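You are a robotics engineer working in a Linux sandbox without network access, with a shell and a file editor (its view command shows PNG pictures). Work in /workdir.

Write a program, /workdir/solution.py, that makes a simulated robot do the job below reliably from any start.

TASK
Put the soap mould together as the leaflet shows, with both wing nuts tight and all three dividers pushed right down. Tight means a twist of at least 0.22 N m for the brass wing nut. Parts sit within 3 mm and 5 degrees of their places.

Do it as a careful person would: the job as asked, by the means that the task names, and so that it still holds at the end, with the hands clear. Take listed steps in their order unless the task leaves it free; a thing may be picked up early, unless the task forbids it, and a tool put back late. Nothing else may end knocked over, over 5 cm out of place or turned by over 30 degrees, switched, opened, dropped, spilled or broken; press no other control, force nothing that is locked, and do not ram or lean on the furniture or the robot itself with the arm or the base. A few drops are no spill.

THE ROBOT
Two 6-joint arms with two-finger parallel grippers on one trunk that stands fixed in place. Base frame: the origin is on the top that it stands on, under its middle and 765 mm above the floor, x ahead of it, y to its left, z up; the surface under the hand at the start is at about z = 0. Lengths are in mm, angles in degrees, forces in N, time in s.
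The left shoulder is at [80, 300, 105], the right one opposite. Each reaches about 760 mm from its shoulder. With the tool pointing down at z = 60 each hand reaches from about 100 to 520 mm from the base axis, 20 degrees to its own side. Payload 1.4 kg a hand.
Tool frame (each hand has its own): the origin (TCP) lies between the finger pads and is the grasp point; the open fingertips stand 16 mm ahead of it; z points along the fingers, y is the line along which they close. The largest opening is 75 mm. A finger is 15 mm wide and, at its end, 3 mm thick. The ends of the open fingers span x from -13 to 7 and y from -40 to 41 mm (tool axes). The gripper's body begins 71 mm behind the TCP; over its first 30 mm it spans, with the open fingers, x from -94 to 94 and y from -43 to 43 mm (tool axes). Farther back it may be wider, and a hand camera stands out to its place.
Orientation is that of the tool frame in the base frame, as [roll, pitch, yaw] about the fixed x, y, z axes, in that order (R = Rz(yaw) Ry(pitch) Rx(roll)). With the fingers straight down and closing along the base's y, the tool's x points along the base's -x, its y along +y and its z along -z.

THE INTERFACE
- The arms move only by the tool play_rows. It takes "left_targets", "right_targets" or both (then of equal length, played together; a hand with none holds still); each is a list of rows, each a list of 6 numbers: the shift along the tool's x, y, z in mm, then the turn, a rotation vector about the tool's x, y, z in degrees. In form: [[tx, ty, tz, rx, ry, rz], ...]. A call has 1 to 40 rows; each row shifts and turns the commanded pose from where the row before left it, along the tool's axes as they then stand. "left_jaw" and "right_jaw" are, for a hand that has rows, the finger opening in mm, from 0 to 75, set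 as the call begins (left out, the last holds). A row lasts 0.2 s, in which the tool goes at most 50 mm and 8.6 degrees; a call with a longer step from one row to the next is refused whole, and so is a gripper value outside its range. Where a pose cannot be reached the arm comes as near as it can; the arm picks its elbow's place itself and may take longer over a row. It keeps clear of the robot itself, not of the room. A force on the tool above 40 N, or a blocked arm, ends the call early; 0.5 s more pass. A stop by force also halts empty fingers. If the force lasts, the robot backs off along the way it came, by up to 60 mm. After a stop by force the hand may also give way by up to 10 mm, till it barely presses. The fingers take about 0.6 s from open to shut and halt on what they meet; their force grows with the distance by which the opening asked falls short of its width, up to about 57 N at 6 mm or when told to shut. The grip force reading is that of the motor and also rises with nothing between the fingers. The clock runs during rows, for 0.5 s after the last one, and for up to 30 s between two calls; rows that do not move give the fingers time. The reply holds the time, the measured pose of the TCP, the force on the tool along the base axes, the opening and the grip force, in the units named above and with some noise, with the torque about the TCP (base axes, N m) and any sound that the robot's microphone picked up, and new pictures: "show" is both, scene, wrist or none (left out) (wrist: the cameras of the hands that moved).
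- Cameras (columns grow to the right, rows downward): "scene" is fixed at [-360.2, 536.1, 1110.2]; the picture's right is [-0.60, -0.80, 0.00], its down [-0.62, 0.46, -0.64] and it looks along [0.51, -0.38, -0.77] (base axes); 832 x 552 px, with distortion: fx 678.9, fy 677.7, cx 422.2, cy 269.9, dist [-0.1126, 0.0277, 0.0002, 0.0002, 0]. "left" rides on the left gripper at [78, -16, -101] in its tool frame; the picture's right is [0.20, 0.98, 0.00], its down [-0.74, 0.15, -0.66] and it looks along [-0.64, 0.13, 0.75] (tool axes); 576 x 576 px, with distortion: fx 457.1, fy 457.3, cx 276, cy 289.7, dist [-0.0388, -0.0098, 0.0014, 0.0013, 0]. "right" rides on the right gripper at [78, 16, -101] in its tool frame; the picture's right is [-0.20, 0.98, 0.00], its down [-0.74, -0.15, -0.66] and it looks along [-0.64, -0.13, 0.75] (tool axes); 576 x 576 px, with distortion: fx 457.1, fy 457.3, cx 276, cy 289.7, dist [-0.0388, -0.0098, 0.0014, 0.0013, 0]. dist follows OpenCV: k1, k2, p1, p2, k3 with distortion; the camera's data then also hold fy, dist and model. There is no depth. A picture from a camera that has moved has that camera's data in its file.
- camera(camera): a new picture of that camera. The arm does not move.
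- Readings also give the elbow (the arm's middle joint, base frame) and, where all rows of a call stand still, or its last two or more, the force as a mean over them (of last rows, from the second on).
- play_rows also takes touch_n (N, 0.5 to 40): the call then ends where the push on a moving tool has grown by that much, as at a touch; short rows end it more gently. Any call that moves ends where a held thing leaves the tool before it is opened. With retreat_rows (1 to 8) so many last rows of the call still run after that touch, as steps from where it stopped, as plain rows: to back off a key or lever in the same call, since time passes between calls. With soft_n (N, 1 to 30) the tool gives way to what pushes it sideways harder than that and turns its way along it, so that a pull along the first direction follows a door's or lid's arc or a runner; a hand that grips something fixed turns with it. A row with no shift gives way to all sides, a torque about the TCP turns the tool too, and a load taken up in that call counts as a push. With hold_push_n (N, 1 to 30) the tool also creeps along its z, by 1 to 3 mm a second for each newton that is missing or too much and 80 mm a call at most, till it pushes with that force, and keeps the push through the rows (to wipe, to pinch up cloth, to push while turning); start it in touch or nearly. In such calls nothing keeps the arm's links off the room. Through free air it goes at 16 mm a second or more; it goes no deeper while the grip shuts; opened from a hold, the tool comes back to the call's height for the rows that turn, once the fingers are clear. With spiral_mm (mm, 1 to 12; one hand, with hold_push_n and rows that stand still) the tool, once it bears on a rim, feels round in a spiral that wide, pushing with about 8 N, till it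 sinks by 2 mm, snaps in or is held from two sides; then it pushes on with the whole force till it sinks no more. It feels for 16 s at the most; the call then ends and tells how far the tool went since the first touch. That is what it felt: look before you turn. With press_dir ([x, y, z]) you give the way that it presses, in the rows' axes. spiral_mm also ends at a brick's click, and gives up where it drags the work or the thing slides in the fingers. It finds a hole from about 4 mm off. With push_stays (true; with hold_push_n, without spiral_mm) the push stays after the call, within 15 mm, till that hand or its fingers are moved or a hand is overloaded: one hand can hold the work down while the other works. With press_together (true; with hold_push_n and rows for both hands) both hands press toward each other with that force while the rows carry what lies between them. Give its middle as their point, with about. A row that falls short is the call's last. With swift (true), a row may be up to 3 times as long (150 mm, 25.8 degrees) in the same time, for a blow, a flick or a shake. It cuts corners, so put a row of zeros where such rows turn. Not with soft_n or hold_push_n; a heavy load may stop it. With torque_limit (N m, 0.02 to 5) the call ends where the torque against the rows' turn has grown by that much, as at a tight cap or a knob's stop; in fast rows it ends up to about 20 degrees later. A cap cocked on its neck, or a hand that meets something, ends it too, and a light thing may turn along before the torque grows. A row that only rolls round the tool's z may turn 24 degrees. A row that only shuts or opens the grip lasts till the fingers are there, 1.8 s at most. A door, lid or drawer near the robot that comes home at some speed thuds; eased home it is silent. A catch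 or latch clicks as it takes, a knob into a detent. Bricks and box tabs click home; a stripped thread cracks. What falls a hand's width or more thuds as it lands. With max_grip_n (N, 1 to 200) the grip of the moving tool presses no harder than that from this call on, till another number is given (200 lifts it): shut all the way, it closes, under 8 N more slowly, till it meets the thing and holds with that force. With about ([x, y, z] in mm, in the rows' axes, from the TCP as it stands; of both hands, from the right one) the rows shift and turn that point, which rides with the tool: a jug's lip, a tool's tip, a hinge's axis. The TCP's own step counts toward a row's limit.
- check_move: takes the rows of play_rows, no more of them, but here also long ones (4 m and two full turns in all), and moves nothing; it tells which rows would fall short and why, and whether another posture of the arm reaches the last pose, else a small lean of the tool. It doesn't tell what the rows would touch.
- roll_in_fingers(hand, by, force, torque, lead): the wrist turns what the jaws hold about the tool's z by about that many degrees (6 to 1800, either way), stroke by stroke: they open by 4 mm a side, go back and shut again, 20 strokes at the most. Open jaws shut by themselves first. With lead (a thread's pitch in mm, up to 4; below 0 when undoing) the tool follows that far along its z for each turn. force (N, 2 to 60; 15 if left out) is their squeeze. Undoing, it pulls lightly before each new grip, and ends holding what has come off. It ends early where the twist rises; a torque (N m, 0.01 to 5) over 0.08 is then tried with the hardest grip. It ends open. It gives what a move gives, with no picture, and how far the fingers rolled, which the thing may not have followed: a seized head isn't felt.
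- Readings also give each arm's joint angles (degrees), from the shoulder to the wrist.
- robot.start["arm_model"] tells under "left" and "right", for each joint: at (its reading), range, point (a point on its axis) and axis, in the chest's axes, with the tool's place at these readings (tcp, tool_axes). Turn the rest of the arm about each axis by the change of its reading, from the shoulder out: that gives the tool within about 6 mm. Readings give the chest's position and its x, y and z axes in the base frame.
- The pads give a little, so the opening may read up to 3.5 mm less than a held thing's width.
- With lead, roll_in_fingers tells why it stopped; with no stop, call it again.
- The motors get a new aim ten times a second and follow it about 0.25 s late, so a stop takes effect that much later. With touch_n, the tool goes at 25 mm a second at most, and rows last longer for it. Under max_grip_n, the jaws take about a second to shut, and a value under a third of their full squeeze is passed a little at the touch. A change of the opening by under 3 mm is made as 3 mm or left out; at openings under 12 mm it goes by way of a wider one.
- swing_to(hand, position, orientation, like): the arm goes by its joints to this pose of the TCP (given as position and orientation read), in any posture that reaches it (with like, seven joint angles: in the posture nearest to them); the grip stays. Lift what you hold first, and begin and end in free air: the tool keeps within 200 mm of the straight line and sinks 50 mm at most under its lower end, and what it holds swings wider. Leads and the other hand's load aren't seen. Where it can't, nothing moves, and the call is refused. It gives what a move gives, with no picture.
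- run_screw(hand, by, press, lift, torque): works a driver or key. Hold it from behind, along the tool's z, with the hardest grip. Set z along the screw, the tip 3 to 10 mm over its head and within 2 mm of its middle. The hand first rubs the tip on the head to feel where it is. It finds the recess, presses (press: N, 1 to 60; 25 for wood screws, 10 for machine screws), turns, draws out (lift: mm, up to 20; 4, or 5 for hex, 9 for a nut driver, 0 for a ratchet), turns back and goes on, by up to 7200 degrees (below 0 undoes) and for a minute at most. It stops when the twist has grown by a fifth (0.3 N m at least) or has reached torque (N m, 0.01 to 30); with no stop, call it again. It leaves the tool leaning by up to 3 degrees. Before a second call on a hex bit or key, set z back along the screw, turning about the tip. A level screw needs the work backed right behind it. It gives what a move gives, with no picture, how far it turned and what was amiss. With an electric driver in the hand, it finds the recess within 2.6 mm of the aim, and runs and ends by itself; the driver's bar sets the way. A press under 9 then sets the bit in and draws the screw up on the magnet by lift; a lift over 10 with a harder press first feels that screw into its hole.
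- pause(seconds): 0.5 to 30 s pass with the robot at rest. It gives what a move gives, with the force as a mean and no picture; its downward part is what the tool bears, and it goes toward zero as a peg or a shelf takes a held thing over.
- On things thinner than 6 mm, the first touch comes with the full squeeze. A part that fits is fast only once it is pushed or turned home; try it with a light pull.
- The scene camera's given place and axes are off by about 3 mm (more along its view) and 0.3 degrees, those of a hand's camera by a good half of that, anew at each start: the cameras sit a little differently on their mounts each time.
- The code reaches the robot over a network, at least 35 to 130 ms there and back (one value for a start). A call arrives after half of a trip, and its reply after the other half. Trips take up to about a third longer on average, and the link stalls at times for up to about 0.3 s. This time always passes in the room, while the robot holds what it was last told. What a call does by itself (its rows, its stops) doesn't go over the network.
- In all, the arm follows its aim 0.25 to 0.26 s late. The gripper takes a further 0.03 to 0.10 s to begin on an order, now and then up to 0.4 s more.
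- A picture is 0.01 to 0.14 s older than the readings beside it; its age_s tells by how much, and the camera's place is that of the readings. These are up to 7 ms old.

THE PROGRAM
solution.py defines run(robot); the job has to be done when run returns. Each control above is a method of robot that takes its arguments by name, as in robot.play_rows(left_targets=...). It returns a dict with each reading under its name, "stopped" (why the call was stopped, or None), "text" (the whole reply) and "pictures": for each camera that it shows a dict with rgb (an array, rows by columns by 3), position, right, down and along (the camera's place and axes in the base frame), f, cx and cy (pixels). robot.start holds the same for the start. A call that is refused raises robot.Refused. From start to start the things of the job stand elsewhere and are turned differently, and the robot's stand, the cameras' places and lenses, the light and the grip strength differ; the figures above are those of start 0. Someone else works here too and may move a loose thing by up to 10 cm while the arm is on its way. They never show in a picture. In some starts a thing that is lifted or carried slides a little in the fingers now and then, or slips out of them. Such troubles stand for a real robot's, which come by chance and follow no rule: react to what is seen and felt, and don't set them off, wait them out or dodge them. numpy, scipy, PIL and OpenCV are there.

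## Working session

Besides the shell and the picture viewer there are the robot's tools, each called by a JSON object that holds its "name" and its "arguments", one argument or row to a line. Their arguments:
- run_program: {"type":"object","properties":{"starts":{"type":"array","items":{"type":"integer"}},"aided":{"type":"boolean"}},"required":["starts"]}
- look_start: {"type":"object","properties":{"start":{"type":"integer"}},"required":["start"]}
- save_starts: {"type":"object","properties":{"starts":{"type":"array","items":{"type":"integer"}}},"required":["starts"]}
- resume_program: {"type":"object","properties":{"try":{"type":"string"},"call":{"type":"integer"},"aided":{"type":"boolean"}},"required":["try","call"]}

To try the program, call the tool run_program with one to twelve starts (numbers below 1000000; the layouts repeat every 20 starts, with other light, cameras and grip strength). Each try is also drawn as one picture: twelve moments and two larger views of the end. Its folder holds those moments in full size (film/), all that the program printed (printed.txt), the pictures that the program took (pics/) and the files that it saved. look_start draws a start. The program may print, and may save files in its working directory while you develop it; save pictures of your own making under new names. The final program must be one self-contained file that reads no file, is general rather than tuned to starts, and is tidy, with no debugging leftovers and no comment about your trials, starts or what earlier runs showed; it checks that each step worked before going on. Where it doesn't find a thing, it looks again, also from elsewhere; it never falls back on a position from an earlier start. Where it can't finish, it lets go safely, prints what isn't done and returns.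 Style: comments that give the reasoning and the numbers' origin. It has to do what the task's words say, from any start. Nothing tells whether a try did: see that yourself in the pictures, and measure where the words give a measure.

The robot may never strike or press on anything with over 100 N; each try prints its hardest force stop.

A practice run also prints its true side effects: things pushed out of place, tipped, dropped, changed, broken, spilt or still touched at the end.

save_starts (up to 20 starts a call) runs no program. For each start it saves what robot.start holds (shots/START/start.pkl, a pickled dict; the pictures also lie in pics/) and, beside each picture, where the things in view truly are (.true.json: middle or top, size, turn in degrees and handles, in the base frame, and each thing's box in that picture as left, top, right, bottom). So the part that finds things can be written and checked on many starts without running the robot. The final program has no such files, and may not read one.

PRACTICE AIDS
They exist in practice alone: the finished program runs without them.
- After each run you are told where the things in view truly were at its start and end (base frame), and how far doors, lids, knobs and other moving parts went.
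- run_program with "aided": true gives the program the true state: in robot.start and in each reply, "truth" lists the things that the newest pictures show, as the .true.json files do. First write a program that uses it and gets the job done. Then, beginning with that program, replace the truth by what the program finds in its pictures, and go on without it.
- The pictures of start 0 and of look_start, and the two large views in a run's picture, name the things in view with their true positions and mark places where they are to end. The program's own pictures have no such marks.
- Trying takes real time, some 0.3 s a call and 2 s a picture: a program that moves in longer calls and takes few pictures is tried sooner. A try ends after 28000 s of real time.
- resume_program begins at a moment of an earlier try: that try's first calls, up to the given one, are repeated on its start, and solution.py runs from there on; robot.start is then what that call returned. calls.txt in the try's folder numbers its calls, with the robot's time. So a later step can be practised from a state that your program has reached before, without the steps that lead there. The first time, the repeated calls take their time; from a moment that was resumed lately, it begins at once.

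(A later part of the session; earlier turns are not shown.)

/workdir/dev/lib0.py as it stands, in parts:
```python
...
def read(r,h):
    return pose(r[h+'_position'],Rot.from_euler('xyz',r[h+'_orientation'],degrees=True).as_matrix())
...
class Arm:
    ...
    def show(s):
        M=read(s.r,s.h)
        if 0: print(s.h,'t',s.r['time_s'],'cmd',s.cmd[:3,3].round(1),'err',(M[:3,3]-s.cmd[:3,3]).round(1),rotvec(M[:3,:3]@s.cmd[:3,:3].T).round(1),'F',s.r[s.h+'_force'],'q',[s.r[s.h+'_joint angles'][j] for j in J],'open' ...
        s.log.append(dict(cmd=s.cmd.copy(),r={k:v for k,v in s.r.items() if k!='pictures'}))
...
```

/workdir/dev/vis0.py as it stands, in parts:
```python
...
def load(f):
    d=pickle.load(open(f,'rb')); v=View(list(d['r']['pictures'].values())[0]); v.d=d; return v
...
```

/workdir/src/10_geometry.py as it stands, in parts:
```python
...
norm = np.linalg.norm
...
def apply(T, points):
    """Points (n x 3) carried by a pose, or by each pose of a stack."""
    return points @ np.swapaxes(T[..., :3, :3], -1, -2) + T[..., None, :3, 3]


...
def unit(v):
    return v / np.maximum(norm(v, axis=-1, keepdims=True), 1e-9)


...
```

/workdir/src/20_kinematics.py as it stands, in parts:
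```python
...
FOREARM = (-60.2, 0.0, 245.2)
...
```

View /workdir/v/a.png

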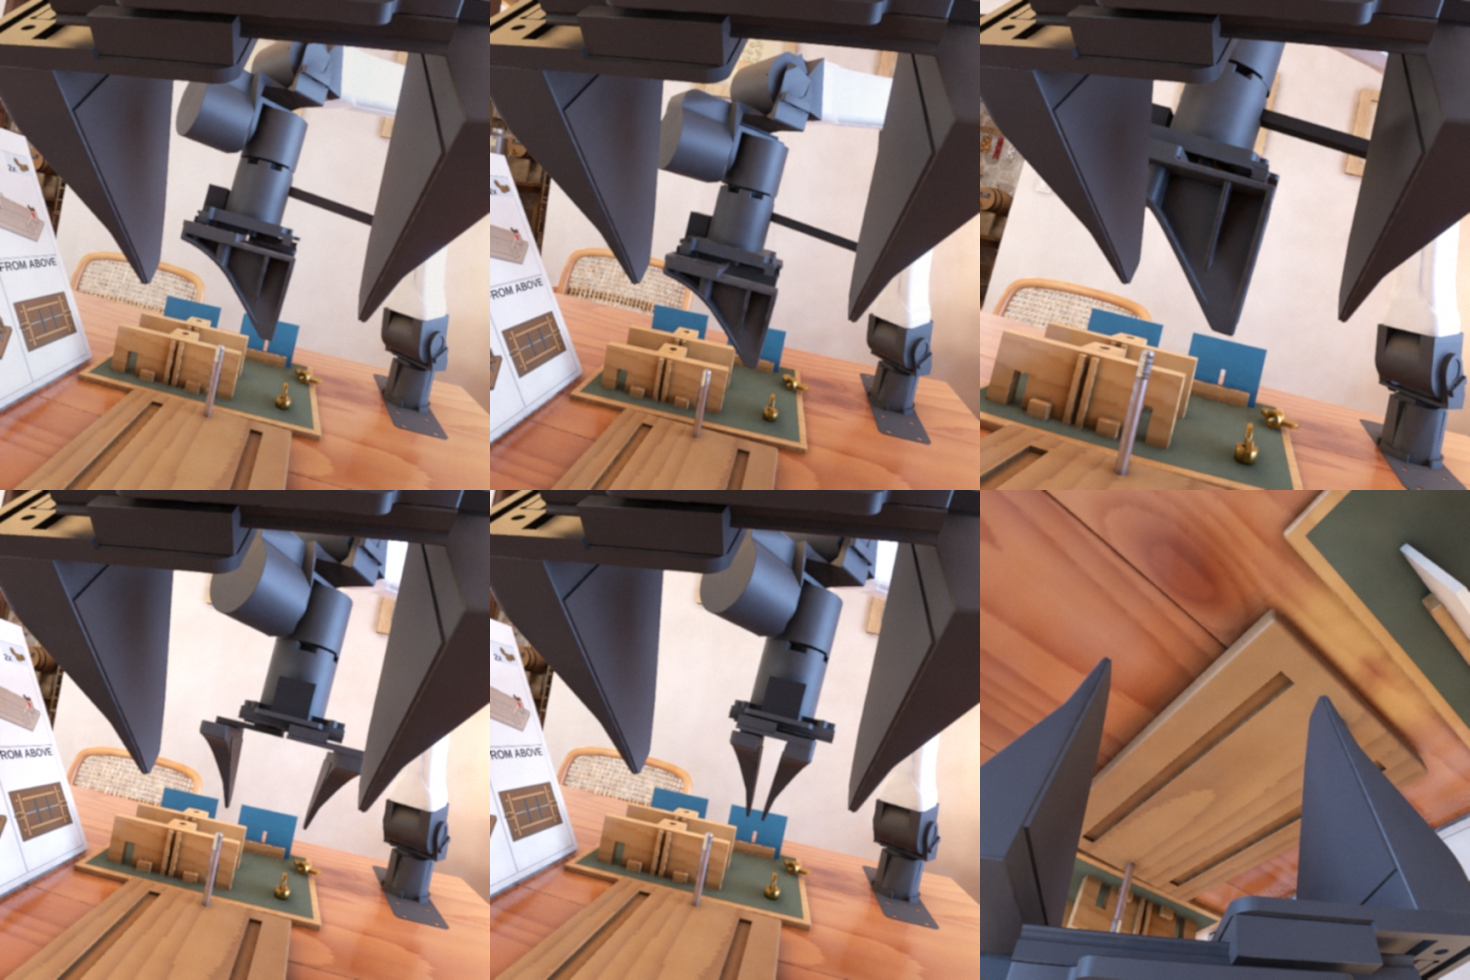

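```bash
cd /workdir && cat > src/30_shapes.py <<'EOF'

# ----------------------------------------------------------------------------
# Shapes, as unions of convex pieces. The sizes are measured on the parts by
# fitting their edges in close pictures. Each part's frame has z = 0 at its
# foot, x along its length and y across it.
# ----------------------------------------------------------------------------

def box(xs, ys, zs):
    return np.array(list(itertools.product(xs, ys, zs)), float)


def both(half, middle=0.0):
    return middle - half, middle + half


def circle(x, y, z, radius, count=20):
    a = np.linspace(0, 2 * np.pi, count + 1)
    return np.c_[x + radius * np.cos(a), y + radius * np.sin(a), z + 0 * a]


def rod(x, y, radius, zs, count=20):
    return np.vstack([circle(x, y, z, radius, count)[:-1] for z in zs])


def comb(length, thickness, height, slots, width, span):
    """A plate with slots of that width, which reach over span in z."""
    ys = both(thickness / 2)
    xs = [-length / 2] + [x for s in slots for x in both(width / 2, s)] + [length / 2]
    spine = (0, span[0]) if span[0] > 0 else (span[1], height)
    return [box(both(length / 2), ys, spine)] + [box(xs[i:i + 2], ys, span) for i in range(0, len(xs), 2)]


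def hull_edges(hull):
    """(from, to, normal, normal) for the edges of a convex hull, without its faces' diagonals."""
    for i, neighbours in enumerate(hull.neighbors):
        for j in neighbours[neighbours > i]:
            m, n = hull.equations[[i, j], :3]
            if m @ n < 0.9999:
                a, b = np.intersect1d(hull.simplices[i], hull.simplices[j])
                yield hull.points[a], hull.points[b], m, n


class Shape:
    """Convex pieces, with points along the edges that a picture can show.

    marks are lines that lie on a face, like the rim of a hole: (points, normal).
    """

    def __init__(self, pieces, marks=(), step=3.0, colour=None):
        self.pieces, self.colour = pieces, colour
        self.corners = np.vstack(pieces)
        self.middle = (self.corners.min(0) + self.corners.max(0)) / 2
        self.radius = norm(self.corners - self.middle, axis=1).max()
        hulls = [ConvexHull(p) for p in pieces]
        faces = [np.unique(h.equations.round(5), axis=0) for h in hulls]
        self.planes = np.vstack(faces)
        self.first_plane = np.cumsum([0] + [len(f) for f in faces[:-1]])
        edges = [e for h in hulls for e in hull_edges(h)]
        edges += [(a, b, n, n) for line, n in marks for a, b in zip(line, line[1:])]
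        a, b, m, n = np.array(edges, float).transpose(1, 0, 2)
        counts = np.ceil(norm(b - a, axis=1) / step).astype(int)
        edge = np.repeat(np.arange(len(a)), counts)
        along = np.concatenate([(np.arange(c) + 0.5) / c for c in counts])
        points = a[edge] + along[:, None] * (b - a)[edge]
        m, n = m[edge], n[edge]
        # An edge is real where an odd number of the four quarters round it is
        # solid; with an even number it is a seam in a face, or buried.
        solid = sum(self.depth(points + 0.03 * d) > 0 for d in (m - n, n - m, m + n))
        cosine = (m * n).sum(1)
        keep = (solid % 2 == 0) | (cosine > 0.9999)
        self.points, self.edge = points[keep], edge[keep]
        self.tangents = unit(b - a)[self.edge]
        self.normals = np.stack([m, n], 1)[keep]
        # Facets under 35 degrees apart stand for a round surface.
        self.rounded = ((cosine > 0.82) & (cosine < 0.9999))[keep]
        self.order = np.arange(len(self.points))
        self.spacing = (norm(b - a, axis=1) / counts)[self.edge]

    def depth(self, points):
        """How far inside the shape the points lie (negative: outside)."""
        heights = points @ self.planes[:, :3].T + self.planes[:, 3]
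        return -np.maximum.reduceat(heights, self.first_plane, -1).min(-1)

    def hides(self, eye, points, slack=0.25):
        """Which points the shape hides from the eye; slack spares those on its surface."""
        slope = (points - eye) @ self.planes[:, :3].T
        slope[slope == 0] = 1e-9
        t = -(self.planes[:, :3] @ eye + self.planes[:, 3] + slack) / slope
        enter = np.maximum.reduceat(np.where(slope < 0, t, 0), self.first_plane, 1)
        leave = np.minimum.reduceat(np.where(slope > 0, t, 1), self.first_plane, 1)
        return (np.maximum(enter, 0) < np.minimum(leave, 1)).any(1)

    def facing(self, eye):
        """The edge points that can show from there; round surfaces show only their outline."""
        front = np.einsum("nfk,nk->nf", self.normals, eye - self.points) > 0
        return np.flatnonzero(np.where(self.rounded, front[:, 0] != front[:, 1], front.any(1)))


UP = (0.0, 0.0, 1.0)
BASE_TOP, GROOVE_FLOOR, GROOVE_Y = 20.0, 16.0, 51.2
STUD_X, STUD_TOP = 122.3, 92.0
NOTCH_X, SLOT_X = 99.2, 31.1
WALL_TOP = 76.0                 # of the sides and ends, once in the mould
BOARD_TOP = 8.0
WING_TIP = (23.0, 16.7)         # radius and height of a wing's outermost point


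def base_shape():
    groove, upper = both(6.35, GROOVE_Y), (GROOVE_FLOOR, BASE_TOP)
    pieces = [box(both(140), both(85), (0, GROOVE_FLOOR)), box(both(140), both(groove[0]), upper)]
    for s in (-1, 1):
        pieces += [box(both(140), (s * groove[1], s * 85), upper), rod(s * STUD_X, 0, 3.9, (BASE_TOP, STUD_TOP - 1))]
        pieces += [box((t * 120.9, t * 140), (s * groove[0], s * groove[1]), upper) for t in (-1, 1)]
    return Shape(pieces)


def end_shape():
    """The lug lies toward -y, the two ribs toward +y."""
    lug = box(both(14.75), (-37, -6), (44, 56))
    ribs = [box((s * 2.45, s * 7.45), (6, 10), (0, 54)) for s in (-1, 1)]
    plate = comb(150, 12, 56, both(GROOVE_Y), 12.8, (0, 29))
    return Shape(plate + [lug] + ribs, [(circle(0, NOTCH_X - STUD_X, 56, 4.7, 12), UP)])


def nut_shape():
    """z is the thread's axis and the wings lie along x."""
    wing = ((8.2, 5), (19.8, 8.7), WING_TIP, (20.3, 23), (12.3, 22.8), (8.2, 12.3))
    wings = [np.array([(s * r, y, z) for r, z in wing for y in both(2)]) for s in (-1, 1)]
    bore = [(circle(0, 0, 11, 4.3, 12), UP), (circle(0, 0, 0, 4.3, 12), (0, 0, -1))]
    return Shape([rod(0, 0, 9, (0, 11))] + wings, bore, step=1.5, colour="brass")


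def board_shape(racks):
    """A felt board with racks, each two rails: (x, y, length, gap)."""
    rails = [box(both(length / 2, x), (y + s * gap / 2, y + s * (gap / 2 + 6.2)), (BOARD_TOP, 23))
             for x, y, length, gap in racks for s in (-1, 1)]
    felt = np.array([(132.2 * x, 102.2 * y, BOARD_TOP) for x, y in ((1, 1), (-1, 1), (-1, -1), (1, -1), (1, 1))])
    return Shape([box(both(140), both(110), (0, BOARD_TOP))] + rails, [(felt, UP)], colour="felt")


def leaflet_shape():
    """An A-frame; a stack of slabs, so that its slope also shows in a map of heights."""
    zs = np.linspace(0, 265, 12)
    return Shape([np.array([(x, y, z) for z in pair for x in both(210) for y in both(96.5 - 0.355 * z)])
                  for pair in zip(zs, zs[1:])], step=8.0, colour="white")


# Where the parts stand on their boards.
LEFT_RACKS = {"side": [(0, 0), (0, 70)], "long": [(0, -70)]}
RIGHT_RACKS = {"end": [(40, 75), (40, 5)], "short": [(-60, -78), (66, -78)]}

SHAPES = {
    "base": base_shape(),
    "side": Shape(comb(240, 12, 60, both(NOTCH_X), 13, (32, 60))),
    "end": end_shape(),
    "long": Shape(comb(185, 4, 68, both(SLOT_X), 4.7, (34, 68)), colour="white"),
    "short": Shape(comb(88.5, 4, 68, [0], 4.8, (0, 34)), colour="blue"),
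    "nut": nut_shape(),
    "left board": board_shape([(x, y, 140, 12.3) for x, y in LEFT_RACKS["side"]]
                              + [(x, y, 120, 4.3) for x, y in LEFT_RACKS["long"]]),
    "right board": board_shape([(x + d, y, 15.6, 12.7) for x, y in RIGHT_RACKS["end"] for d in both(28.2)]
                               + [(x, y, 70, 4.5) for x, y in RIGHT_RACKS["short"]]),
    "leaflet": leaflet_shape(),
}

# The robot's own outline. A finger (that on +y, its pad at y = 0) has at each
# z its back x, the y of its inner face and the y of its outer face.
FINGER_FRONT = 5.2
FINGER_TIP = 16.0
FINGER_PROFILE = ((FINGER_TIP, -5, 0, 1.5), (14, -8, 0, 3.2), (0, -20.6, 0.1, 5.8), (-10, -29.8, 0.8, 7.6),
                  (-20, -38.9, 1.4, 11.5), (-35, -52.8, 2.4, 17.9), (-50, -68, 3, 24), (-71, -94, 3, 29))
FINGER = [np.array([(x, y, z) for z, back, *ys in pair for x in (back, FINGER_FRONT) for y in ys])
          for pair in zip(FINGER_PROFILE, FINGER_PROFILE[1:])]
PALM = [box((-94, 8), both(45), (-92, -69)), rod(-44, 0, 31, (-200, -92), 8)]
MAST = rod(0, 0, 50, (0, 900), 12)


def hand_pieces(opening):
    return [(p + (0, opening / 2, 0)) * (1, s, 1) for p in FINGER for s in (-1, 1)] + PALM


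def camera_pieces(side):
    """The camera's case behind its lens, and the bracket that carries it."""
    return [box((62, 108), both(25, -16 * side), (-138, -88)), box((-15, 70), both(20), (-140, -115))]


def arm_balls(frames):
    """Centres and radii of balls that cover the arm from its foot to the wrist."""
    joints = [F[..., :3, 3] for F in frames]
    elbow = apply(frames[2], np.array([[FOREARM[0], 0, 40]]))[..., 0, :]
    links = ((joints[0], joints[1], 3, 55), (joints[1], joints[2], 7, 45),
             (elbow, joints[3], 6, 42), (joints[3], joints[4], 2, 50))
    centres = [a + (b - a) * t for a, b, count, _ in links for t in np.linspace(0, 1, count)]
    return np.stack(centres, -2), np.array([r for _, _, count, r in links for _ in range(count)], float)

EOF
cat > dev/col.py <<'EOF'
import sys,pickle,json,glob
exec(''.join(open(f).read() for f in sorted(glob.glob('/workdir/src/[123]*.py'))))
print({k:len(s.points) for k,s in SHAPES.items()})
ims=[]
for s in range(20):
    im=cv2.imread(f'/workdir/shots/{s}/pics/000_scene.png');t=json.load(open(f'/workdir/shots/{s}/pics/000_scene.true.json'))['things']
    b=np.array([x['box'] for x in t]);x0,y0=np.maximum(b[:,:2].min(0)-5,0);x1,y1=b[:,2:].max(0)+5
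    c=im[y0:y1,x0:x1];k=min(380/c.shape[1],290/c.shape[0]);c=cv2.resize(c,None,fx=k,fy=k,interpolation=cv2.INTER_AREA)
    o=np.zeros((292,382,3),np.uint8);o[:c.shape[0],:c.shape[1]]=c;cv2.putText(o,str(s),(3,18),0,.6,(0,255,255),2);ims.append(o)
cv2.imwrite('/workdir/v/a.png',np.vstack([np.hstack(ims[i:i+5]) for i in range(0,20,5)]))
EOF
OPENBLAS_NUM_THREADS=1 python3 dev/col.py
```

```text
{'base': 2394, 'side': 532, 'end': 666, 'long': 464, 'short': 280, 'nut': 446, 'left board': 2264, 'right board': 1960, 'leaflet': 440}Traceback (most recent call last):
  File "/workdir/dev/col.py", line 7, in <module>
    b=np.array([x['box'] for x in t]);x0,y0=np.maximum(b[:,:2].min(0)-5,0);x1,y1=b[:,2:].max(0)+5
                ~^^^^^^^
KeyError: 'box'
```

View /workdir/v/a.png

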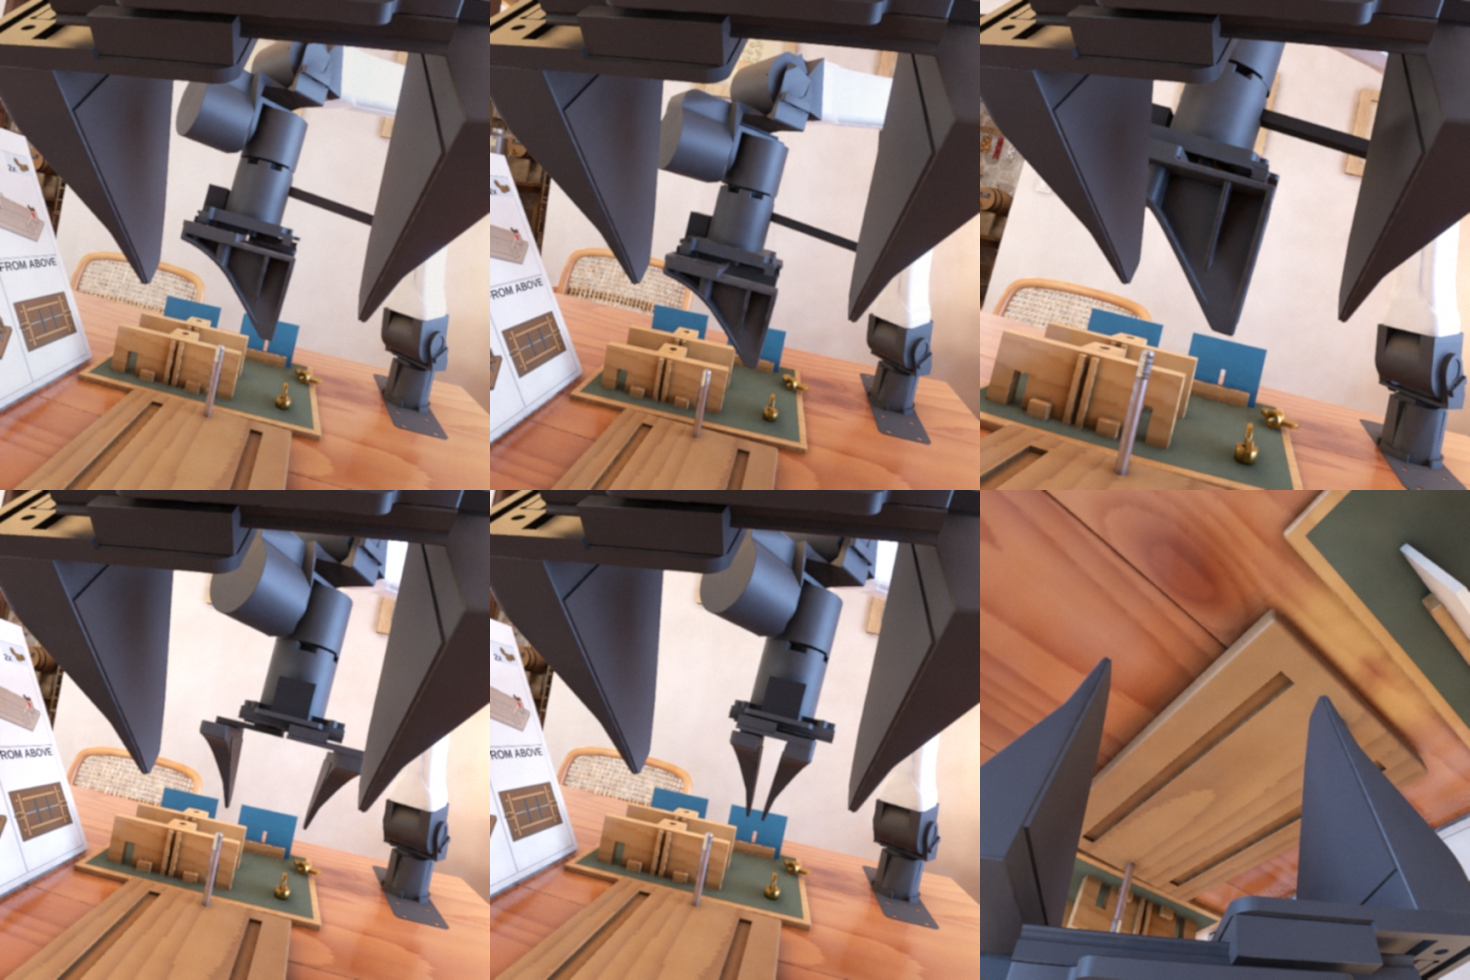

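```bash
cd /workdir && sed -i "s/for x in t\]/for x in t if 'box' in x]/" dev/col.py && OPENBLAS_NUM_THREADS=1 python3 dev/col.py
```

```text
{'base': 2394, 'side': 532, 'end': 666, 'long': 464, 'short': 280, 'nut': 446, 'left board': 2264, 'right board': 1960, 'leaflet': 440}
```

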